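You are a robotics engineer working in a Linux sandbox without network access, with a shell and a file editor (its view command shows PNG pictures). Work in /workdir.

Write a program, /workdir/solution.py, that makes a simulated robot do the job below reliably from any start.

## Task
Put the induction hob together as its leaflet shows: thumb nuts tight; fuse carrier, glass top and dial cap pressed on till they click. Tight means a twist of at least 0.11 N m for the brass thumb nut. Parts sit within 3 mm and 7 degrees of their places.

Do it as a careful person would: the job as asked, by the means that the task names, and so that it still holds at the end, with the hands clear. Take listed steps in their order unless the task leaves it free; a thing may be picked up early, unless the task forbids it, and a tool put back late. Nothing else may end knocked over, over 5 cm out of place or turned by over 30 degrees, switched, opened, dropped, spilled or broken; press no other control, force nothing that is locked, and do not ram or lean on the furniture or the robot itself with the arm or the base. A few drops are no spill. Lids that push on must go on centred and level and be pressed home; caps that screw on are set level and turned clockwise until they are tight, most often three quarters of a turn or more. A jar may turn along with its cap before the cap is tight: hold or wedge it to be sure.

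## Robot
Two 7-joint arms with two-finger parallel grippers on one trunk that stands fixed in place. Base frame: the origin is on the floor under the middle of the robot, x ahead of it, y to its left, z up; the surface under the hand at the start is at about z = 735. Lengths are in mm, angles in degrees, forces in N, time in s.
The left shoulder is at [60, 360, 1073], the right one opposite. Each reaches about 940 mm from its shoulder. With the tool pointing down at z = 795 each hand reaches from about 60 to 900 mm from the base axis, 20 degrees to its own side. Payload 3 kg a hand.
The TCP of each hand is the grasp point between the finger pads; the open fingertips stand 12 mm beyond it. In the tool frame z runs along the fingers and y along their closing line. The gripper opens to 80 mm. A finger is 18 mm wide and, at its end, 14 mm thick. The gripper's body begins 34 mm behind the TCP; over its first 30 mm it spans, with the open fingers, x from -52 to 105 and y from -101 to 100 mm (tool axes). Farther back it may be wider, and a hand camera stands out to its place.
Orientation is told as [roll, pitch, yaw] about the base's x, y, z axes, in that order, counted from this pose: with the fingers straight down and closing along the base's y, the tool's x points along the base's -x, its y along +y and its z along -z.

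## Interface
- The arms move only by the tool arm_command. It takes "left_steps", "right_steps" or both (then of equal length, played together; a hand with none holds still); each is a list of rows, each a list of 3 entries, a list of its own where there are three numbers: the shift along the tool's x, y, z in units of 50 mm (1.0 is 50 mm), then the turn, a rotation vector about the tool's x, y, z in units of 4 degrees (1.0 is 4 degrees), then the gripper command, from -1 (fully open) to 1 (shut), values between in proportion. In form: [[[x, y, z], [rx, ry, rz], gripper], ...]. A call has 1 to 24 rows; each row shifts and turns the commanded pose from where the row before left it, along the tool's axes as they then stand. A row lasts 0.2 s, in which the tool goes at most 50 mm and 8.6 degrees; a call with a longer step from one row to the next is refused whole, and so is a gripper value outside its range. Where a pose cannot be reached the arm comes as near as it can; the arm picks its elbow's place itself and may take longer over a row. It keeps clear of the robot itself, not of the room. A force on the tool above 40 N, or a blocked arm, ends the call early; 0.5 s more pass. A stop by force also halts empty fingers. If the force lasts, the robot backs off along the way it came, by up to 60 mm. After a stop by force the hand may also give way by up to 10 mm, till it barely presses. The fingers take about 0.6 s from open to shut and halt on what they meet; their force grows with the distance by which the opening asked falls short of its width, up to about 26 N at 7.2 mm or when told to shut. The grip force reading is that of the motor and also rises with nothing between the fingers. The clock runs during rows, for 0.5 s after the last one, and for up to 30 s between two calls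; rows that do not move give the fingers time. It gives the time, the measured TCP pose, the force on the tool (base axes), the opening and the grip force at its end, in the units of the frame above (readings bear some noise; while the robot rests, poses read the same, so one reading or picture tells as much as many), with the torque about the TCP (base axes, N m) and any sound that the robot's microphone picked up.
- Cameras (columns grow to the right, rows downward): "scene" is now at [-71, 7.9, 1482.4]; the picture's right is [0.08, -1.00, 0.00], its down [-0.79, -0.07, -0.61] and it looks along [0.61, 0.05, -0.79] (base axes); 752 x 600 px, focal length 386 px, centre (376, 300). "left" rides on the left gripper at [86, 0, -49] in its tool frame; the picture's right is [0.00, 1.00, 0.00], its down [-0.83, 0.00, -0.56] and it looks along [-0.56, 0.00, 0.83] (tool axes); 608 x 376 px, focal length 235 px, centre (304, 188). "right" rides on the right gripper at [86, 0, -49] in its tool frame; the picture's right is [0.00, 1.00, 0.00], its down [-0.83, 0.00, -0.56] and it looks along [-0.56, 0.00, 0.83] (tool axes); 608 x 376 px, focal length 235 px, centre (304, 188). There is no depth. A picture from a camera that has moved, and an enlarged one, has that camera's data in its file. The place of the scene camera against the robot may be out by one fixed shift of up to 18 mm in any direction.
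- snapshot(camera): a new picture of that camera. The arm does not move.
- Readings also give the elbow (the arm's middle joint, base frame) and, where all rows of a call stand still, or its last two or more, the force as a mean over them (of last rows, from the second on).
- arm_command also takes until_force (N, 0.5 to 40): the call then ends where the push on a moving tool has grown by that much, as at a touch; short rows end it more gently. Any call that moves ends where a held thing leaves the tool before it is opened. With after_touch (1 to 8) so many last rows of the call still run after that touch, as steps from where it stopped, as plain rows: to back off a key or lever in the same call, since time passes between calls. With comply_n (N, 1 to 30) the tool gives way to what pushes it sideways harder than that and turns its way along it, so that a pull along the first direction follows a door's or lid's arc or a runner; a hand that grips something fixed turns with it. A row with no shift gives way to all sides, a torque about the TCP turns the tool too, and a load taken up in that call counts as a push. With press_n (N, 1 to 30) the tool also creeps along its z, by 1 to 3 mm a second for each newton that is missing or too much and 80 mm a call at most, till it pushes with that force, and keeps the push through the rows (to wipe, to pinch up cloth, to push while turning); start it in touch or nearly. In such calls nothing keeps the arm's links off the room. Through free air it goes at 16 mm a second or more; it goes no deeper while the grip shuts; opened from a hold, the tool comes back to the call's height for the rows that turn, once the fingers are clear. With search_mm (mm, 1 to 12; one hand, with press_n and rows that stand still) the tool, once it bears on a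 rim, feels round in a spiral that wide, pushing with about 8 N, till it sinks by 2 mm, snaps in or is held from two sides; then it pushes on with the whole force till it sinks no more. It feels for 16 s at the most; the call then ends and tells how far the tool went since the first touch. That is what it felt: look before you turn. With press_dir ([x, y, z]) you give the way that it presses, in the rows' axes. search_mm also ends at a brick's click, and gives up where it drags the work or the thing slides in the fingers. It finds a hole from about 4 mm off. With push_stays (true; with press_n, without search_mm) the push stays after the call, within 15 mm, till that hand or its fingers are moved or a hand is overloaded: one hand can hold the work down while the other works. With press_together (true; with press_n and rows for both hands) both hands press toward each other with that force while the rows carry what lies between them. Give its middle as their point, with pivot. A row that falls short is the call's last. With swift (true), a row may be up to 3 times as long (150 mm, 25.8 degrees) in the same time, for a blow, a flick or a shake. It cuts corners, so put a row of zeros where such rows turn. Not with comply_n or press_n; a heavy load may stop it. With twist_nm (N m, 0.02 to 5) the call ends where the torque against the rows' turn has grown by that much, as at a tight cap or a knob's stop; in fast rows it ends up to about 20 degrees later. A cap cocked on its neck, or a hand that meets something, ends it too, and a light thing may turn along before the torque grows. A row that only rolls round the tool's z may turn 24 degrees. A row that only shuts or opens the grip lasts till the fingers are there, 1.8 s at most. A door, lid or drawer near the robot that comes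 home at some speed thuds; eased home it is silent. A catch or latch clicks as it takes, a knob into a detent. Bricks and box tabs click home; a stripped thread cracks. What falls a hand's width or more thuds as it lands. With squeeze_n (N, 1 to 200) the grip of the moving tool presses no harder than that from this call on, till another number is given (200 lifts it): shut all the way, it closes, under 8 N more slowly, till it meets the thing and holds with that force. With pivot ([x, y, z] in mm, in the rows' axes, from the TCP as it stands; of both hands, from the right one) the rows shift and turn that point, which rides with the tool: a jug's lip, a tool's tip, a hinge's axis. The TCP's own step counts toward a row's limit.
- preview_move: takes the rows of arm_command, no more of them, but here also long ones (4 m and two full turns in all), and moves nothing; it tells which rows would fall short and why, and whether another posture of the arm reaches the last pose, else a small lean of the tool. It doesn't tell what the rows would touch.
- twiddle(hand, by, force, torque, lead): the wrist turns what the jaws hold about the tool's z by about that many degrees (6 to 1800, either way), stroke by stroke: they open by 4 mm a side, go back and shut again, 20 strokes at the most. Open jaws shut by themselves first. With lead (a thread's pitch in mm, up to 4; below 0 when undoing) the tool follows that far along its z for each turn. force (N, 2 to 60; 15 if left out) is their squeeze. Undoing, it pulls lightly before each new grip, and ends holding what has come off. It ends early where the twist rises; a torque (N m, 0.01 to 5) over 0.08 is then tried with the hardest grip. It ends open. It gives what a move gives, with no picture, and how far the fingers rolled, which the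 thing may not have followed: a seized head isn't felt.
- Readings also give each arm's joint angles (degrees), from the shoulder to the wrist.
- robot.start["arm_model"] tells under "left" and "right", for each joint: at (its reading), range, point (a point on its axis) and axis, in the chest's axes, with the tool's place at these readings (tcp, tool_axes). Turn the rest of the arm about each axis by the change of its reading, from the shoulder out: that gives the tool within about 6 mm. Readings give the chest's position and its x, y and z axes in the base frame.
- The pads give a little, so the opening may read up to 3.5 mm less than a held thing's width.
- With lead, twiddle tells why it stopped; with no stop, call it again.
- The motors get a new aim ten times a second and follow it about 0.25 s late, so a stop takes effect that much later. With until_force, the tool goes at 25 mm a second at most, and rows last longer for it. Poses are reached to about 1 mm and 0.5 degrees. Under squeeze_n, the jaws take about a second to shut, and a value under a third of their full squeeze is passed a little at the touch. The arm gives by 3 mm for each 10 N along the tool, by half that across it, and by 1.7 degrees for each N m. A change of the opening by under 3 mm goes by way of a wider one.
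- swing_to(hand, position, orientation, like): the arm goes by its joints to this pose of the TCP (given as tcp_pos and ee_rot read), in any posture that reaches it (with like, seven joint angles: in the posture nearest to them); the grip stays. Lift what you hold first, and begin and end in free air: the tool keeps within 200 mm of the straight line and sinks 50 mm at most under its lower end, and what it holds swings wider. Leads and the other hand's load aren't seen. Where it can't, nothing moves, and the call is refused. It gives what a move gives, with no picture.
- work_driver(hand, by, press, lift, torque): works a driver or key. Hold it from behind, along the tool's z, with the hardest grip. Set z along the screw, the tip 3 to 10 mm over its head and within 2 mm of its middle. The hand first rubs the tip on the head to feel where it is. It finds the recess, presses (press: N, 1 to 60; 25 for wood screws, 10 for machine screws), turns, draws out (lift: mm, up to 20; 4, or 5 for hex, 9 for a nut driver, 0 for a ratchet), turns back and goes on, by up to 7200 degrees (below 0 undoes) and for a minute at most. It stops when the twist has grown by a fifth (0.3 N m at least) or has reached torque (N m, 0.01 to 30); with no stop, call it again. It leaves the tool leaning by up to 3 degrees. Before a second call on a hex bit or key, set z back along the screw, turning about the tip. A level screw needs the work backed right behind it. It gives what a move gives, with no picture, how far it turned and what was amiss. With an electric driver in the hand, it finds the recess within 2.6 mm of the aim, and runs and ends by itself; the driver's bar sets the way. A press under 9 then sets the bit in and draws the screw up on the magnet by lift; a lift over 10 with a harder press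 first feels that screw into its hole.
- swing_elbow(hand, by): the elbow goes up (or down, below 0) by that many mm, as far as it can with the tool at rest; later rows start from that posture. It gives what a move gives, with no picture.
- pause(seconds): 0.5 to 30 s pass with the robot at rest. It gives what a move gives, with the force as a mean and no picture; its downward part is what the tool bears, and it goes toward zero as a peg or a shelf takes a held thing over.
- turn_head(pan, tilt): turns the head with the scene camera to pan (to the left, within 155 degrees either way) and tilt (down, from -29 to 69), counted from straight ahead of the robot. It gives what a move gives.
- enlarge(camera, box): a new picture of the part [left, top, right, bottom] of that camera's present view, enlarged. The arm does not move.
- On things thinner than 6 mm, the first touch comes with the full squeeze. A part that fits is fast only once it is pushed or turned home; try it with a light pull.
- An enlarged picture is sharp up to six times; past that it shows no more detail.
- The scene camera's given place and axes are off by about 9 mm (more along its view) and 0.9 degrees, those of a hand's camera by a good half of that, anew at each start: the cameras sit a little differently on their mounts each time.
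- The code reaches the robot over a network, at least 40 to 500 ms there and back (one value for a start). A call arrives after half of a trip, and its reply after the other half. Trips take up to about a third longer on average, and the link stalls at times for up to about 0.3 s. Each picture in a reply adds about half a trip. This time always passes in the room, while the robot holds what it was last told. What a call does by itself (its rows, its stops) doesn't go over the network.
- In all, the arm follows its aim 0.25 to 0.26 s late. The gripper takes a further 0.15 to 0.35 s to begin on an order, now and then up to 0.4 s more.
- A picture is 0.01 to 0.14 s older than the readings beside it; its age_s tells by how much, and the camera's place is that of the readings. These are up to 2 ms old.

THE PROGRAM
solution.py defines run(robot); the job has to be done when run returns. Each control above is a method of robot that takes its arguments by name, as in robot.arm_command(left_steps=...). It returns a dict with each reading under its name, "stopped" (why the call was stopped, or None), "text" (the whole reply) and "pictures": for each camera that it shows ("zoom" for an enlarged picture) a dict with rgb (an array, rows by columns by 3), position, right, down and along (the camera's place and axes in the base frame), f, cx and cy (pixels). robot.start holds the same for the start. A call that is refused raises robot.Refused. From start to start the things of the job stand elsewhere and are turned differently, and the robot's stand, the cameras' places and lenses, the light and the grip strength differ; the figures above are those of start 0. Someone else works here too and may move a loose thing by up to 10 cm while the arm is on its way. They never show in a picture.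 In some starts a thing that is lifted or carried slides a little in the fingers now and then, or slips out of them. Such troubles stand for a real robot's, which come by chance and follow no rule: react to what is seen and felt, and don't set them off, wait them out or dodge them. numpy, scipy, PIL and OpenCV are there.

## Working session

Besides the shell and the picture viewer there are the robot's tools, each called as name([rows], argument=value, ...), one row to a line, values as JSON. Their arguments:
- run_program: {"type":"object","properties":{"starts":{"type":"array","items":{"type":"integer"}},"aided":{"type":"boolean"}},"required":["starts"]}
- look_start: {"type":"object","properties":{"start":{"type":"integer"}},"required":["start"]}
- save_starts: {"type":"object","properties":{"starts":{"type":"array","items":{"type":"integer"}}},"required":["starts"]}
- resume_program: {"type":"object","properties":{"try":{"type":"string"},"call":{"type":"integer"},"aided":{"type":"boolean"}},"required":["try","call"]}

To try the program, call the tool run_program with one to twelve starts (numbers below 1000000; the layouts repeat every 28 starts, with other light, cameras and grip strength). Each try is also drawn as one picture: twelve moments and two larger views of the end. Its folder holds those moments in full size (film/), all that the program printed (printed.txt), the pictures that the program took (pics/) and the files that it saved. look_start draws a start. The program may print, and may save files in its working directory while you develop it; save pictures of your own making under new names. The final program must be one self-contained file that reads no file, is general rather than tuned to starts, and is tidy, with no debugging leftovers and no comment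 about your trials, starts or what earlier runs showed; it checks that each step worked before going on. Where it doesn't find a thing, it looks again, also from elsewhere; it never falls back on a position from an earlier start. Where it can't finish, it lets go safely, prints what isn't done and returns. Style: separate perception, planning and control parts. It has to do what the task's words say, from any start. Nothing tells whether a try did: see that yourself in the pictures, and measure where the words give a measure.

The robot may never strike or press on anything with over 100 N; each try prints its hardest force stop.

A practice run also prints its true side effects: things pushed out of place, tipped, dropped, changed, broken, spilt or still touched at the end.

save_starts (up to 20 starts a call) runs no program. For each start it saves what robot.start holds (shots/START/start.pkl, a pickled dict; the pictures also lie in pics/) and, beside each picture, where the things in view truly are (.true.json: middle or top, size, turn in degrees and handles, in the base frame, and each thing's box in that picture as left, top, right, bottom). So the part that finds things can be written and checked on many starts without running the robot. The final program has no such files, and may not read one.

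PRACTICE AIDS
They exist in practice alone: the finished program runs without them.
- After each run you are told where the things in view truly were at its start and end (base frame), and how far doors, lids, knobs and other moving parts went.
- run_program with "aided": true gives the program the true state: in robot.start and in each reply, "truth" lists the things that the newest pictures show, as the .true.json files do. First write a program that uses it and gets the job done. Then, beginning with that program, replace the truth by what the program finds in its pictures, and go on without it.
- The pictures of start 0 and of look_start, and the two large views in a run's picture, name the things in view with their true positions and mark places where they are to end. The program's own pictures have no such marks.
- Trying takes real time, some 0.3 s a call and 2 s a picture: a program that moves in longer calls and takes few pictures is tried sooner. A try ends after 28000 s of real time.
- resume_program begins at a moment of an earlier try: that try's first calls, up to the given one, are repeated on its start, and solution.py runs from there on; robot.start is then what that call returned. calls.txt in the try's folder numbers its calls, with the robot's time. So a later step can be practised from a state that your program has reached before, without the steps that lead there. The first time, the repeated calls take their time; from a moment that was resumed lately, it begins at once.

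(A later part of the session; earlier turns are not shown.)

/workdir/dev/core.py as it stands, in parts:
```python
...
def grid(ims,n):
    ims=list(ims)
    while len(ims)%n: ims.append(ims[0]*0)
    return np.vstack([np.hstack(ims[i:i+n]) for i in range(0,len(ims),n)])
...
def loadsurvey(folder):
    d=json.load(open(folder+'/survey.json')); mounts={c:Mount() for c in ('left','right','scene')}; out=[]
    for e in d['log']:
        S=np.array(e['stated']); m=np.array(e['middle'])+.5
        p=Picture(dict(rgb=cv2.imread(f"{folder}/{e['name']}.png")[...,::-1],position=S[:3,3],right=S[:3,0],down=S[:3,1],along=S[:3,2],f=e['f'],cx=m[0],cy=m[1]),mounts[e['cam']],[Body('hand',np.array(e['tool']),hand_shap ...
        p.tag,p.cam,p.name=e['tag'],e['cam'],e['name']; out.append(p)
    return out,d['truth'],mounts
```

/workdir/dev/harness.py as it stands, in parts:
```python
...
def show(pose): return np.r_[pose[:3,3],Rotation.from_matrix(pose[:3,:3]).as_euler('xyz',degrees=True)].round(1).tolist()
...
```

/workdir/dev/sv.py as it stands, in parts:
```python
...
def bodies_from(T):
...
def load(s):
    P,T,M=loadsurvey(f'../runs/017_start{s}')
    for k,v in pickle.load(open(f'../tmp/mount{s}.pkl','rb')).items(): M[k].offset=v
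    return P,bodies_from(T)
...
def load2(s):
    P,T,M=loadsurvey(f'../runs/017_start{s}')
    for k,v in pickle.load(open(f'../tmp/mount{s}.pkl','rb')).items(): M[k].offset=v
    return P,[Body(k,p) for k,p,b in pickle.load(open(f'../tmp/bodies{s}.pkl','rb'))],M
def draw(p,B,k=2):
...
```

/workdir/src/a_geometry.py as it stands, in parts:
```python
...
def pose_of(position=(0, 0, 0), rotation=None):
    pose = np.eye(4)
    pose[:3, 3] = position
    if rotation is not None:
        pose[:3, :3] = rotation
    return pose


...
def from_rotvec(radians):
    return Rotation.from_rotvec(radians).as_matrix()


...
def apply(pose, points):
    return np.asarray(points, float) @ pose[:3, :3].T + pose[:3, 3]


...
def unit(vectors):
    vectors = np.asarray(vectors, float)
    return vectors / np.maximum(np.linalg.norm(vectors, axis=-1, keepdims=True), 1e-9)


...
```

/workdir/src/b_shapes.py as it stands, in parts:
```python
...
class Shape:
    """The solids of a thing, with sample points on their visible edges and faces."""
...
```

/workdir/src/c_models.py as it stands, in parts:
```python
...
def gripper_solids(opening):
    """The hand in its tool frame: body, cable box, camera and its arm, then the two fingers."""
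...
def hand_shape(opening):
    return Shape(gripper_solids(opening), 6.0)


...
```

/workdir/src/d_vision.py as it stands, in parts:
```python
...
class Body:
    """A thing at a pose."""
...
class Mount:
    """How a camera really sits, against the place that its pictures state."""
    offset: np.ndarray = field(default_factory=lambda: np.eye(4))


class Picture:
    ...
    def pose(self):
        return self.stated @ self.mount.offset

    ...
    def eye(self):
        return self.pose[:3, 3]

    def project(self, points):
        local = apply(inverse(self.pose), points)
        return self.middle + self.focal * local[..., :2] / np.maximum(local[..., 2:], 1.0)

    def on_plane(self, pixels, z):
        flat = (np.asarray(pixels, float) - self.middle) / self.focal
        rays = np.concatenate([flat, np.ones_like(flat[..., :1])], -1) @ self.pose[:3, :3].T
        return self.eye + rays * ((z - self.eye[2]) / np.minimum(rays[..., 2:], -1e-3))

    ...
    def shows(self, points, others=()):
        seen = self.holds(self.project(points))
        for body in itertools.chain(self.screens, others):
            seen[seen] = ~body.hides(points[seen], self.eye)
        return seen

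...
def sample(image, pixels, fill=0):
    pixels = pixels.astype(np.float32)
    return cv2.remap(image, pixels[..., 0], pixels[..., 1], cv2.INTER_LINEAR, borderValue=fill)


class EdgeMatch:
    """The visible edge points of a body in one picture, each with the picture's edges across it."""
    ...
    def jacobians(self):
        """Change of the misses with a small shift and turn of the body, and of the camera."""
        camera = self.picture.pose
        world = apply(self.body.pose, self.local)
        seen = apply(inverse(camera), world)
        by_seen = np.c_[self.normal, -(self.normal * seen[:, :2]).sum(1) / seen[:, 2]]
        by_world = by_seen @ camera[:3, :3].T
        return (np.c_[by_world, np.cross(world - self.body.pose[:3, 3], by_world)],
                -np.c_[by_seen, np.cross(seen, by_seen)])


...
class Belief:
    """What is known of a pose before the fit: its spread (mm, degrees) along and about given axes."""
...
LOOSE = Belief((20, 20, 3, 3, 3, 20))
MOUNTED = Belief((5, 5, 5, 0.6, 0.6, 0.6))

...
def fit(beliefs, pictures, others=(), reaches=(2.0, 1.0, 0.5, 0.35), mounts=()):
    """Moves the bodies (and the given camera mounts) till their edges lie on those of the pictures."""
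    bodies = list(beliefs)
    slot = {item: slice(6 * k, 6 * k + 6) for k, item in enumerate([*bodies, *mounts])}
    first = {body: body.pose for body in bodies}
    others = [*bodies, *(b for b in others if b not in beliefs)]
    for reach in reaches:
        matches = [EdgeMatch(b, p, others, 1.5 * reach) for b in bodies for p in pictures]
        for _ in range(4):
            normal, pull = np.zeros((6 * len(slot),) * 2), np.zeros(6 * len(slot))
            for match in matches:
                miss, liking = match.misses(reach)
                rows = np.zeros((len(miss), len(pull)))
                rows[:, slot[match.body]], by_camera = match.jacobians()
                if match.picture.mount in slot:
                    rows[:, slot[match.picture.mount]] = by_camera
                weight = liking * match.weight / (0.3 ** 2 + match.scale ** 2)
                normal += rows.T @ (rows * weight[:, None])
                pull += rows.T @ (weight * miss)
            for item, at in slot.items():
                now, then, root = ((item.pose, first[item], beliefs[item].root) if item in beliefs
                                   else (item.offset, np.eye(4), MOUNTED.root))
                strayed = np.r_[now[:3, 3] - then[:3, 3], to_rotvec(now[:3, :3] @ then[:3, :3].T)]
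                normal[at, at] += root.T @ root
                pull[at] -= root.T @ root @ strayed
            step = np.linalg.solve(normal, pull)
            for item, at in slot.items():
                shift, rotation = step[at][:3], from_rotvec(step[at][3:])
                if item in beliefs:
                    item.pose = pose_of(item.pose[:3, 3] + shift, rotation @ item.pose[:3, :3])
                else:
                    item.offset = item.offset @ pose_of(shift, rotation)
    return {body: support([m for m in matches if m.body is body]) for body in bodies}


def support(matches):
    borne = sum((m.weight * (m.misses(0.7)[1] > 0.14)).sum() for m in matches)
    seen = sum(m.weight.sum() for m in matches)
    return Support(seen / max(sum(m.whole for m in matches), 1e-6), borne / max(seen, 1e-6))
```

View /workdir/tmp/a.png

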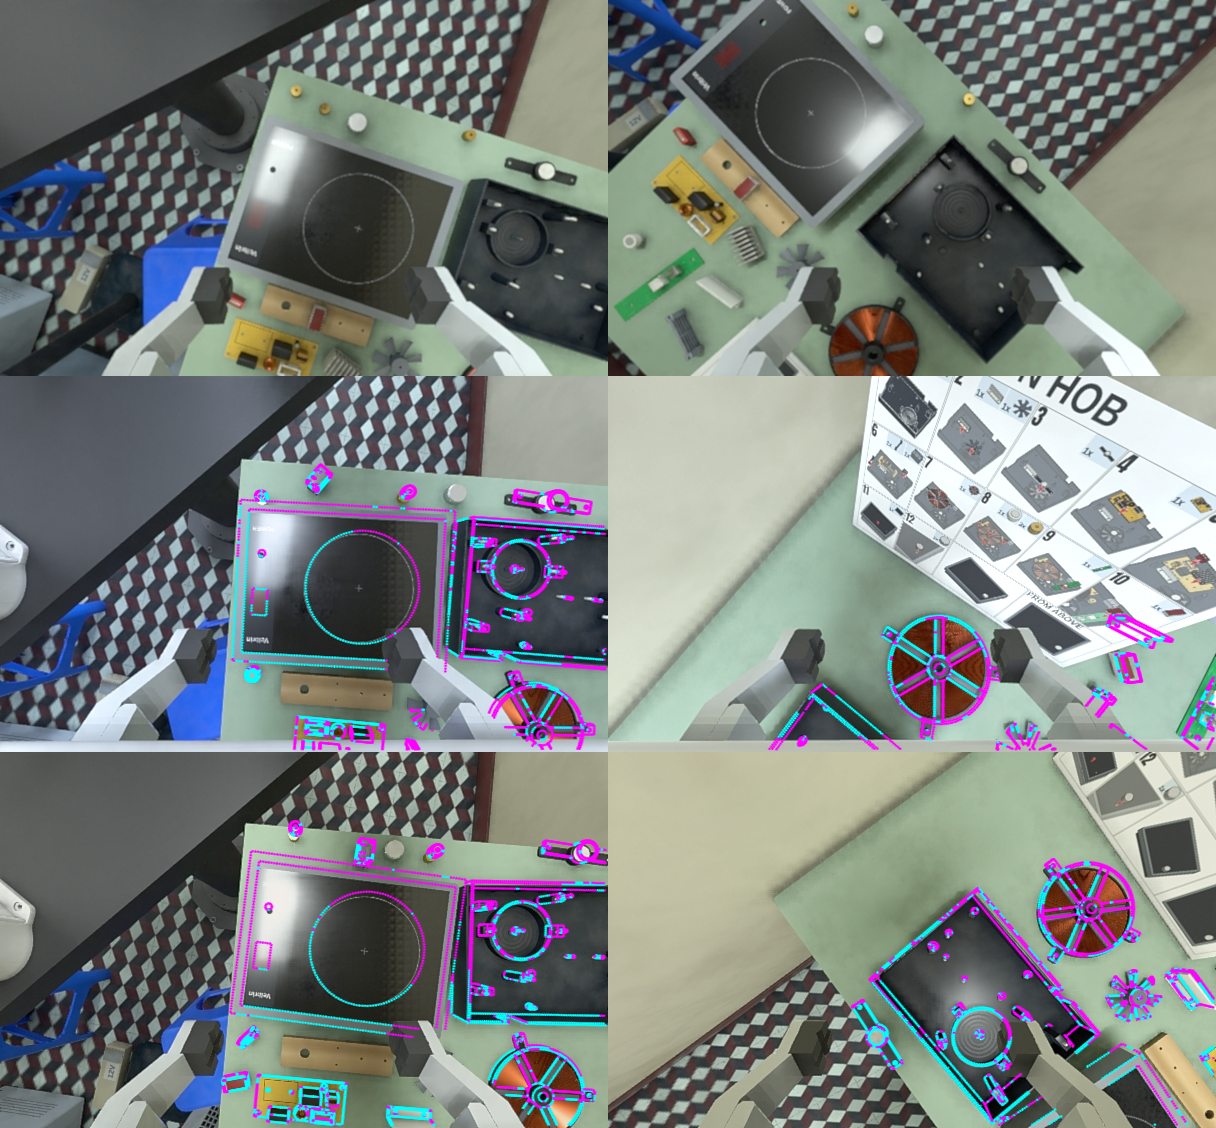

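```bash
cd /workdir; python3 - <<'E'
import re
s=open('src/d_vision.py').read()
s=s.replace('''    """How a camera really sits, against the place that its pictures state."""
    offset: np.ndarray = field(default_factory=lambda: np.eye(4))
''','''    """How a camera really sits and how its lens really maps, against what its pictures state."""
    offset: np.ndarray = field(default_factory=lambda: np.eye(4))
    lens: np.ndarray = field(default_factory=lambda: np.zeros(4))

    def gain(self, flat):
        return 1 + self.lens[0] + self.lens[1] * (flat ** 2).sum(-1, keepdims=True)
''')
s=s.replace('''        return self.middle + self.focal * local[..., :2] / np.maximum(local[..., 2:], 1.0)
''','''        flat = local[..., :2] / np.maximum(local[..., 2:], 1.0)
        return self.middle + self.focal * (flat * self.mount.gain(np.clip(flat, -1.5, 1.5)) + self.mount.lens[2:])
''')
s=s.replace('''        flat = (np.asarray(pixels, float) - self.middle) / self.focal
''','''        bent = (np.asarray(pixels, float) - self.middle) / self.focal - self.mount.lens[2:]
        flat = bent / self.mount.gain(bent / self.mount.gain(bent))
''')
s=s.replace('''        return (np.c_[by_world, np.cross(world - self.body.pose[:3, 3], by_world)],
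                -np.c_[by_seen, np.cross(seen, by_seen)])''','''        outward = (self.normal * seen[:, :2]).sum(1)
        return (np.c_[by_world, np.cross(world - self.body.pose[:3, 3], by_world)],
                np.c_[-by_seen, -np.cross(seen, by_seen), outward, outward * (seen[:, :2] ** 2).sum(1) / seen[:, 2] ** 2, self.normal * seen[:, 2:]])''')
s=s.replace('''    slot = {item: slice(6 * k, 6 * k + 6) for k, item in enumerate([*bodies, *mounts])}
''','''    ends = np.cumsum([0] + [6] * len(bodies) + [10] * len(mounts))
    slot = {item: slice(a, b) for item, a, b in zip([*bodies, *mounts], ends, ends[1:])}
''')
s=s.replace("np.zeros((6 * len(slot),) * 2), np.zeros(6 * len(slot))","np.zeros((ends[-1], ends[-1])), np.zeros(ends[-1])")
s=s.replace('''                normal[at, at] += root.T @ root
''','''                if item not in beliefs:
                    strayed, root = np.r_[strayed, item.lens], np.diag(np.r_[np.diag(root), 1 / LENS])
                normal[at, at] += root.T @ root
''')
s=s.replace("from_rotvec(step[at][3:])","from_rotvec(step[at][3:6])")
s=s.replace('''                    item.offset = item.offset @ pose_of(shift, rotation)
''','''                    item.offset, item.lens = item.offset @ pose_of(shift, rotation), item.lens + step[at][6:]
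''')
s=s.replace("MOUNTED = Belief((5, 5, 5, 0.6, 0.6, 0.6))","MOUNTED = Belief((5, 5, 8, 0.6, 0.6, 0.6))\nLENS = np.array([0.04, 0.02, 0.02, 0.02])")
open('src/d_vision.py','w').write(s)
s=open('src/c_models.py').read()
s=s.replace("return Shape(gripper_solids(opening), 6.0)","return Shape(gripper_solids(opening)[4:], 2.0)")
open('src/c_models.py','w').write(s)
E
cd dev; cat > prep.py <<'E'
# fits mounts and bodies (from truth) for the survey runs; stores them for detector tests
from sv import *
for s in map(int,sys.argv[1:]):
    P,T,M=loadsurvey(f'../runs/017_start{s}'); B=bodies_from(T)
    W=[p for p in P if p.tag[0]=='whole']; big=[b for b in B if b.kind in('base','glass','main board','key board','coil','bracket','rotor')]
    if s==3: big=[b for b in big if b.kind not in('rotor','main board')]
    r=fit({b:Belief((1,1,.3,.03,.03,1)) for b in big},W,B,(12,12,8,4,2,1),[M['left'],M['right']])
    pickle.dump({k:(m.offset,m.lens) for k,m in M.items()},open(f'../tmp/mount{s}.pkl','wb'))
    for c in('left','right'): print(s,c[0],sum(p.cam==c for p in W),show(M[c].offset),M[c].lens*100,[round(support([m for b in big for m in [EdgeMatch(b,p,B,1.0)] if len(m.pixels)]).borne,2) for p in W if p.cam==c])
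    r=fit({b:Belief((2,2,.1,.03,.03,2)) for b in B},W,B,(2,1))
    pickle.dump([(b.kind,b.pose,r[b].borne) for b in B],open(f'../tmp/bodies{s}.pkl','wb'))
E
sed -i "s/M\[k\].offset=v/M[k].offset,M[k].lens=v/" sv.py
export OMP_NUM_THREADS=1 OPENBLAS_NUM_THREADS=1; (python3 prep.py 0 1 2 3 4 5 > ../tmp/o1 & python3 prep.py 6 7 8 9 10 11 > ../tmp/o2; wait); cat ../tmp/o1 ../tmp/o2 | sed 's/np.float64//g'
```

```text
0 l 5 [-1.83 -1.68  5.28  0.17  0.07  0.23] [0.22 0.05 0.1  0.06] [(0.87), (0.81), (0.8), (0.8), (0.81)]
0 r 1 [-3.31 -1.77  9.24 -0.62  0.76 -0.33] [-2.34 -0.34 -1.06 -0.1 ] [(0.84)]
1 l 3 [-7.82 -5.46 -3.27 -0.67  0.05 -0.09] [1.18 0.2  0.65 0.14] [(0.81), (0.79), (0.79)]
1 r 3 [ -3.65   2.86 -13.01  -0.11  -0.16   0.14] [ 4.15  0.61 -1.17  0.23] [(0.76), (0.75), (0.71)]
2 l 0 [0. 0. 0. 0. 0. 0.] [0. 0. 0. 0.] []
2 r 6 [ 0.11 -1.   -0.88 -0.19  0.48  0.21] [-0.17  0.01  0.37  0.09] [(0.84), (0.85), (0.81), (0.8), (0.76), (0.77)]
3 l 2 [ 0.27  5.22  3.93  0.36 -0.29  0.13] [ 1.14 -0.06 -0.57 -0.84] [(0.82), (0.79)]
3 r 4 [ 6.38  5.96 -1.94 -0.2   0.36 -0.29] [ 2.92 -0.63  3.22  1.54] [(0.59), (0.76), (0.64), (0.81)]
4 l 4 [ 0.62 -3.91 -3.91  0.74 -0.45  0.09] [ 0.65 -0.24 -0.6   0.06] [(0.87), (0.83), (0.8), (0.81)]
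4 r 2 [ 9.84  4.74  0.08 -0.26 -0.22  0.25] [ 1.62 -0.09  1.91  0.09] [(0.86), (0.82)]
5 l 4 [-6.13  1.89  0.24 -0.16 -0.22  0.45] [ 1.17 -0.13 -0.85  0.27] [(0.82), (0.82), (0.79), (0.81)]
5 r 2 [-4.03 -3.54 -6.8   0.43  0.41  0.03] [ 1.14 -0.25 -0.04  0.25] [(0.86), (0.81)]
6 l 5 [ -1.26   3.59 -16.38   0.49   0.12   0.  ] [ 0.75  0.09 -0.72  0.17] [(0.81), (0.79), (0.76), (0.79), (0.73)]
6 r 1 [-5.77  0.32 13.45 -0.4   0.26  0.  ] [-2.67 -0.41 -1.24  0.43] [(0.86)]
7 l 5 [ -1.89  -4.16 -17.88   0.4   -0.45   0.04] [ 0.86  0.07 -0.31  0.09] [(0.86), (0.82), (0.81), (0.81), (0.8)]
7 r 1 [-2.13  0.63 13.03  0.04 -0.   -0.3 ] [-0.88 -0.23 -1.09  0.11] [(0.88)]
8 l 5 [-6.65 -3.58 -9.27 -0.38  0.41  0.23] [ 1.06 -0.   -0.06 -0.51] [(0.76), (0.8), (0.77), (0.75), (0.79)]
8 r 1 [-7.86 -4.44 11.96  0.25  0.26 -0.42] [-1.95 -0.39 -0.51 -1.06] [(0.83)]
9 l 0 [0. 0. 0. 0. 0. 0.] [0. 0. 0. 0.] []
9 r 6 [-1.99 -1.39  3.77 -0.62  0.02  0.25] [-0.84  0.15 -0.14  0.04] [(0.84), (0.88), (0.83), (0.87), (0.8), (0.79)]
10 l 5 [-10.61  -0.67 -18.63   0.13   0.05  -0.07] [ 2.23  0.16 -0.96  0.53] [(0.76), (0.79), (0.75), (0.76), (0.82)]
10 r 1 [ 1.52 -0.37 -1.13 -0.59  0.58 -0.18] [-0.82 -0.36  0.51 -0.38] [(0.82)]
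11 l 4 [-3.54  0.82 -3.25  0.23  0.35 -0.21] [ 1.82  0.25 -0.97 -0.35] [(0.84), (0.81), (0.81), (0.79)]
11 r 2 [-3.62  5.34 -4.72  0.07  1.29 -0.47] [ 1.76 -0.03 -1.02  0.75] [(0.83), (0.77)]
```

```bash
cd /workdir/dev; cat > cal3.py <<'E'
from sv import *
import sv,core
ims=[]
for s in map(int,sys.argv[1:]):
    P,B,M=load2(s); cam='left' if s not in(2,9) else 'right'
    W=[p for p in P if p.tag[0]=='whole' and p.cam==cam]; big=[b for b in B if b.kind in('base','glass','main board','key board','coil','bracket','rotor')]
    m=M[cam]; m.offset[2,3]+=m.lens[0]*400; m.offset[0,3]-=m.lens[2]*400; m.offset[1,3]-=m.lens[3]*400; m.lens=np.zeros(4)
    LENS[:]=1e-6
    r=fit({b:Belief((1,1,.3,.03,.03,1)) for b in big},W,B,(3,2,1),[m]); print(s,show(m.offset),round(np.mean([v.borne for v in r.values()]),3),end=' ')
    p=W[0]; h=p.screens[0]; p.screens=[]; H=Body('hand',h.pose.copy(),h.shape); 
    im0=draw(p,[H],2)[440:,200:1000]
    r=fit({H:Belief((5,5,5,.1,.1,.1))},[p],[],(6,4,2,1,.5)); print('fingers move (cam axes)',p.pose[:3,:3].T@(H.pose[:3,3]-h.pose[:3,3]),round(r[H].borne,2))
    ims+=[im0,draw(p,[H],2)[440:,200:1000]]
cv2.imwrite('../tmp/a.png',grid(ims,2))
E
python3 cal3.py 0 1 2 4 5 8 9 11; python3 cal3.py 6 7 10
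```

```text
0 [-2.   -1.95  6.42  0.17  0.05  0.22] 0.811 fingers move (cam axes) [-0.25 -0.13 -0.42] 0.53
1 [-9.76 -5.78  1.62 -0.66 -0.02 -0.12] 0.799 fingers move (cam axes) [ 0.34 -0.78 -1.14] 0.56
2 [-1.17 -1.26 -1.46 -0.18  0.46  0.21] 0.821 fingers move (cam axes) [-0.22 -0.99  0.76] 0.55
4 [ 1.81 -4.19 -1.71  0.73 -0.31  0.08] 0.826 fingers move (cam axes) [-0.92 -0.89 -0.54] 0.57
5 [-3.79  1.25  4.47 -0.12 -0.12  0.42] 0.826 fingers move (cam axes) [-0.4  -0.56  0.02] 0.51
8 [-6.66 -1.98 -5.09 -0.42  0.42  0.22] 0.79 fingers move (cam axes) [-0.36 -1.15 -1.  ] 0.51
9 [-1.56 -1.41  1.01 -0.61  0.03  0.24] 0.851 fingers move (cam axes) [-0.24 -0.85 -0.48] 0.52
11 [ 0.63  2.17  4.18  0.24  0.27 -0.24] 0.817 fingers move (cam axes) [-0.76 -1.02  0.17] 0.55
6 [  1.61   3.39 -13.28   0.55   0.11  -0.  ] 0.785 fingers move (cam axes) [ 0.05 -0.21  0.07] 0.49
7 [ -0.62  -4.44 -14.28   0.41  -0.46   0.03] 0.817 fingers move (cam axes) [-0.95 -1.42 -0.33] 0.47
10 [-7.06 -2.28 -9.61  0.2   0.07 -0.08] 0.78 fingers move (cam axes) [ 0.01  0.18 -0.76] 0.47
```

View /workdir/tmp/a.png

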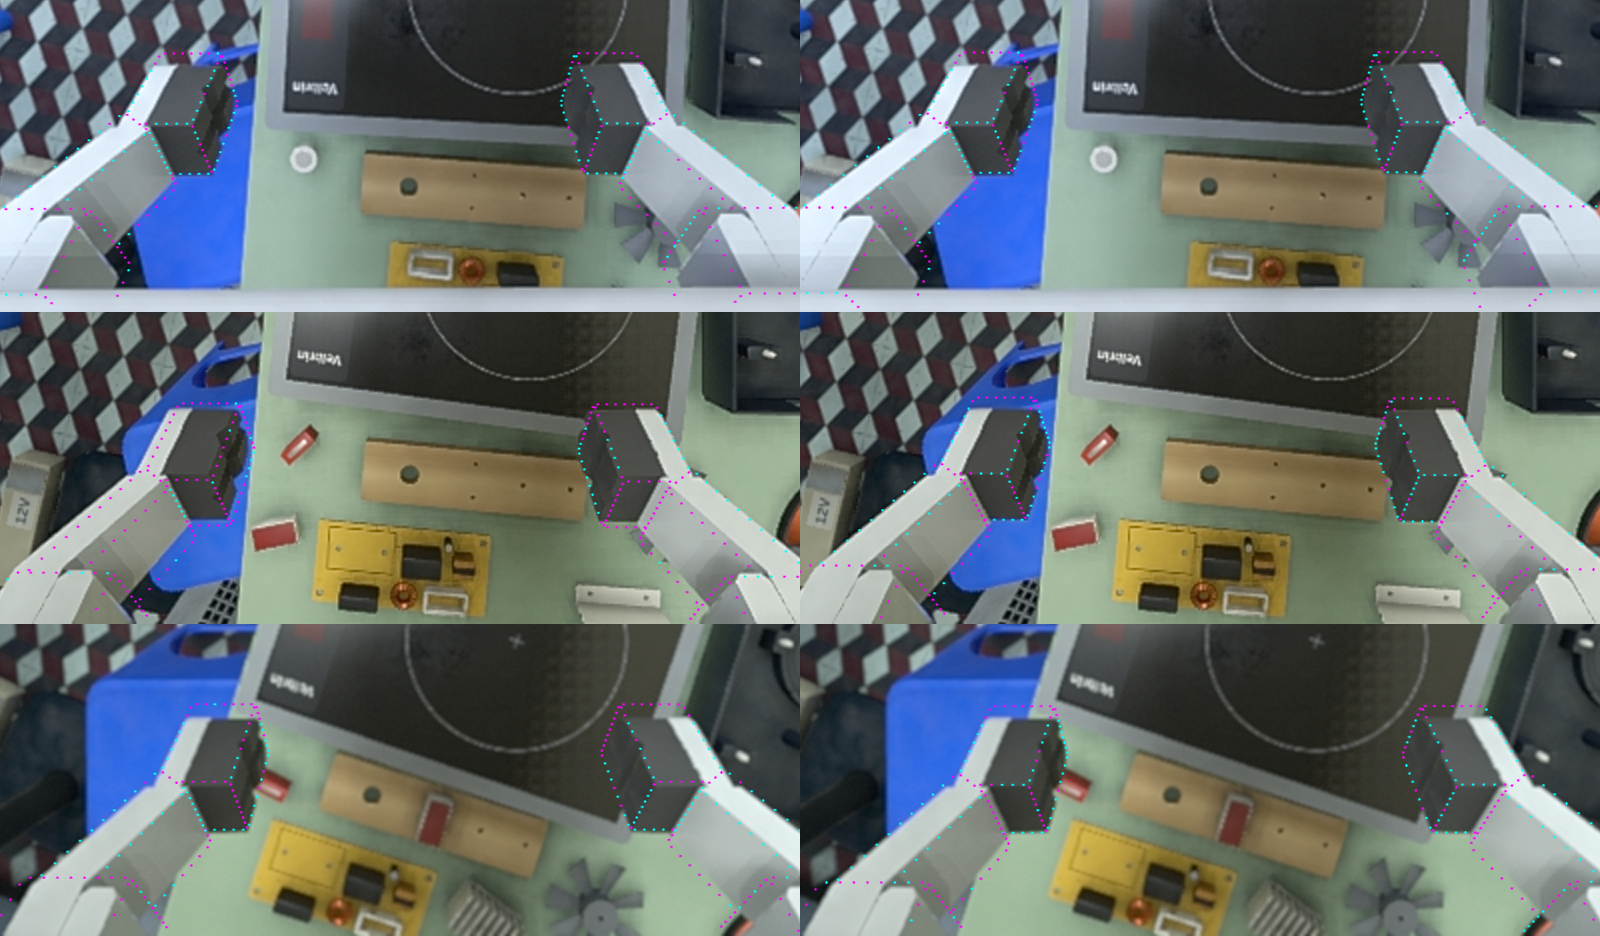

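```bash
cd /workdir; python3 - <<'E'
s=open('src/d_vision.py').read()
s=s.replace('''    """How a camera really sits and how its lens really maps, against what its pictures state."""
    offset: np.ndarray = field(default_factory=lambda: np.eye(4))
    lens: np.ndarray = field(default_factory=lambda: np.zeros(4))

    def gain(self, flat):
        return 1 + self.lens[0] + self.lens[1] * (flat ** 2).sum(-1, keepdims=True)
''','''    """How a camera really sits, against the place that its pictures state."""
    offset: np.ndarray = field(default_factory=lambda: np.eye(4))
''')
s=s.replace('''        flat = local[..., :2] / np.maximum(local[..., 2:], 1.0)
        return self.middle + self.focal * (flat * self.mount.gain(np.clip(flat, -1.5, 1.5)) + self.mount.lens[2:])
''','''        return self.middle + self.focal * local[..., :2] / np.maximum(local[..., 2:], 1.0)
''')
s=s.replace('''        bent = (np.asarray(pixels, float) - self.middle) / self.focal - self.mount.lens[2:]
        flat = bent / self.mount.gain(bent / self.mount.gain(bent))
''','''        flat = (np.asarray(pixels, float) - self.middle) / self.focal
''')
s=s.replace('''        outward = (self.normal * seen[:, :2]).sum(1)
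        return (np.c_[by_world, np.cross(world - self.body.pose[:3, 3], by_world)],
                np.c_[-by_seen, -np.cross(seen, by_seen), outward, outward * (seen[:, :2] ** 2).sum(1) / seen[:, 2] ** 2, self.normal * seen[:, 2:]])''','''        return (np.c_[by_world, np.cross(world - self.body.pose[:3, 3], by_world)],
                -np.c_[by_seen, np.cross(seen, by_seen)])''')
s=s.replace('''    ends = np.cumsum([0] + [6] * len(bodies) + [10] * len(mounts))
    slot = {item: slice(a, b) for item, a, b in zip([*bodies, *mounts], ends, ends[1:])}
''','''    slot = {item: slice(6 * k, 6 * k + 6) for k, item in enumerate([*bodies, *mounts])}
''')
s=s.replace("np.zeros((ends[-1], ends[-1])), np.zeros(ends[-1])","np.zeros((6 * len(slot),) * 2), np.zeros(6 * len(slot))")
s=s.replace('''                if item not in beliefs:
                    strayed, root = np.r_[strayed, item.lens], np.diag(np.r_[np.diag(root), 1 / LENS])
''','')
s=s.replace("from_rotvec(step[at][3:6])","from_rotvec(step[at][3:])")
s=s.replace('''                    item.offset, item.lens = item.offset @ pose_of(shift, rotation), item.lens + step[at][6:]
''','''                    item.offset = item.offset @ pose_of(shift, rotation)
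''')
s=s.replace("\nLENS = np.array([0.04, 0.02, 0.02, 0.02])","")
open('src/d_vision.py','w').write(s)
E
cd dev; sed -i "s/M\[k\].offset,M\[k\].lens=v/M[k].offset=v/" sv.py; sed -i "s/k:(m.offset,m.lens)/k:m.offset/; s/,M\[c\].lens\*100//" prep.py; rm cal3.py
export OMP_NUM_THREADS=1 OPENBLAS_NUM_THREADS=1; (python3 prep.py 0 1 2 3 4 5 > ../tmp/o1 & python3 prep.py 6 7 8 9 10 11 > ../tmp/o2; wait)
cat > tones.py <<'E'
from sv import *
import collections
D=collections.defaultdict(list); tabs=[]
def feat(rgb):
    L=np.log(rgb.astype(np.float32)+10); return np.stack([L[...,0]-L[...,1],L[...,2]-L[...,1],L[...,1]],-1)
for s in range(12):
    P,B,M=load2(s); ok={i:b for i,(k,p,b) in enumerate(pickle.load(open(f'../tmp/bodies{s}.pkl','rb')))}
    base=B[0]
    for p in P:
        if p.tag[0]!='whole': continue
        F=feat(p.rgb)
        g=np.array([(x,y,0) for x in range(-200,520,8) for y in range(-150,520,8)],float); g=apply(base.pose,g); g=g[p.shows(g,B)]
        f=sample(F,p.project(g)[None])[0]; f=f[(f[:,0]<-.08)&(f[:,1]<-.08)&(f[:,2]>4.3)]; t=np.median(f,0); tabs.append(t); D['table'].append(f-t)
        for i,b in enumerate(B):
            if ok[i]<.55: continue
            pts=apply(b.pose,b.shape.skin); n=b.shape.normal@b.pose[:3,:3].T; face=(unit(p.eye-pts)*n).sum(1)
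            v=(face>.3); v[v]=p.shows(pts[v]+.3*n[v],B)
            if v.sum()<3: continue
            f=sample(F,p.project(pts[v])[None])[0]-t
            for tone in set(b.shape.tone[v]): D[tone+' '+b.kind].append(f[b.shape.tone[v]==tone])
print('table abs',np.percentile(tabs,[2,50,98],axis=0).T)
for k in sorted(D):
    f=np.vstack(D[k])
    if len(f)>150: print(f'{k:18s}',*[np.percentile(f[:,c],[10,50,90]) for c in range(3)])
E
python3 tones.py
```

```text
table abs [[-0.2  -0.17 -0.1 ]
 [-0.23 -0.18 -0.1 ]
 [ 4.81  5.05  5.21]]
brass nut          [0.09 0.23 0.33] [-0.6  -0.38 -0.1 ] [-0.81 -0.27  0.3 ]
copper coil        [0.59 0.95 1.17] [-0.59 -0.4  -0.  ] [-1.87 -1.46 -0.88]
copper main board  [0.41 0.58 0.78] [-0.97 -0.6  -0.3 ] [-1.25 -0.78 -0.4 ]
dark base          [-0.03  0.07  0.12] [0.09 0.2  0.28] [-1.98 -1.16 -0.69]
dark bracket       [-0.01  0.08  0.13] [0.01 0.1  0.17] [-1.37 -1.   -0.55]
dark coil          [0.03 0.15 0.24] [0.02 0.16 0.2 ] [-1.41 -0.84 -0.5 ]
dark main board    [0.12 0.23 0.37] [-0.75 -0.08  0.16] [-1.66 -1.14 -0.56]
glass glass        [0.11 0.13 0.16] [0.04 0.17 0.21] [-1.44 -0.98  0.04]
green key board    [-1.16 -0.9  -0.44] [-0.52 -0.45 -0.26] [-0.32 -0.12 -0.01]
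grey glass         [0.08 0.1  0.14] [0.04 0.19 0.21] [-0.81 -0.14  0.08]
grey grille        [0.02 0.07 0.1 ] [0.06 0.17 0.21] [-1.13 -0.54 -0.1 ]
grey inlet         [-0.02  0.08  0.12] [0.01 0.15 0.2 ] [-0.99 -0.15  0.13]
grey rotor         [0.04 0.09 0.11] [0.12 0.19 0.22] [-0.87 -0.48 -0.25]
hole coil          [0.   0.07 0.13] [0.03 0.09 0.18] [-2.47 -1.32 -0.2 ]
hole nut           [0.22 0.37 0.5 ] [-1.16 -0.71 -0.22] [-1.14 -0.44  0.11]
metal cap          [-0.    0.12  0.18] [0.01 0.11 0.17] [-0.44  0.13  0.49]
metal key board    [-0.6   0.04  0.13] [-0.37 -0.01  0.12] [-0.57 -0.28  0.25]
metal sensor       [0.14 0.15 0.16] [0.08 0.12 0.15] [-0.09  0.1   0.44]
metal sink         [0.1  0.14 0.18] [0.02 0.1  0.15] [-0.77 -0.37  0.16]
red display        [0.43 0.69 1.  ] [0.02 0.1  0.16] [-1.13 -0.78 -0.37]
red fuse           [0.28 0.69 1.03] [-0.07  0.01  0.11] [-1.44 -0.86 -0.27]
table              [-0.01  0.    0.01] [-0.03  0.    0.02] [-0.31  0.    0.11]
white base         [0.13 0.14 0.16] [0.09 0.13 0.16] [-0.52 -0.08  0.28]
white bracket      [0.13 0.14 0.15] [0.1  0.12 0.15] [0.01 0.26 0.46]
white display      [0.08 0.18 0.29] [-0.1   0.01  0.11] [-0.53 -0.24  0.08]
white fuse         [0.21 0.34 0.45] [0.05 0.1  0.17] [-0.3  -0.04  0.42]
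white guide        [0.1  0.13 0.15] [0.05 0.1  0.13] [-0.21  0.12  0.35]
white key board    [-0.11  0.13  0.15] [-0.12  0.1   0.13] [-0.38  0.27  0.37]
white main board   [0.16 0.19 0.27] [-0.18  0.04  0.1 ] [-0.41  0.03  0.36]
white sensor       [0.08 0.14 0.2 ] [-0.03  0.09  0.13] [-0.38  0.15  0.35]
wood main board    [0.35 0.43 0.51] [-1.02 -0.58 -0.16] [-1.32 -0.69 -0.18]
yellow main board  [0.22 0.32 0.36] [-0.8  -0.53 -0.08] [-0.44 -0.04  0.22]
```

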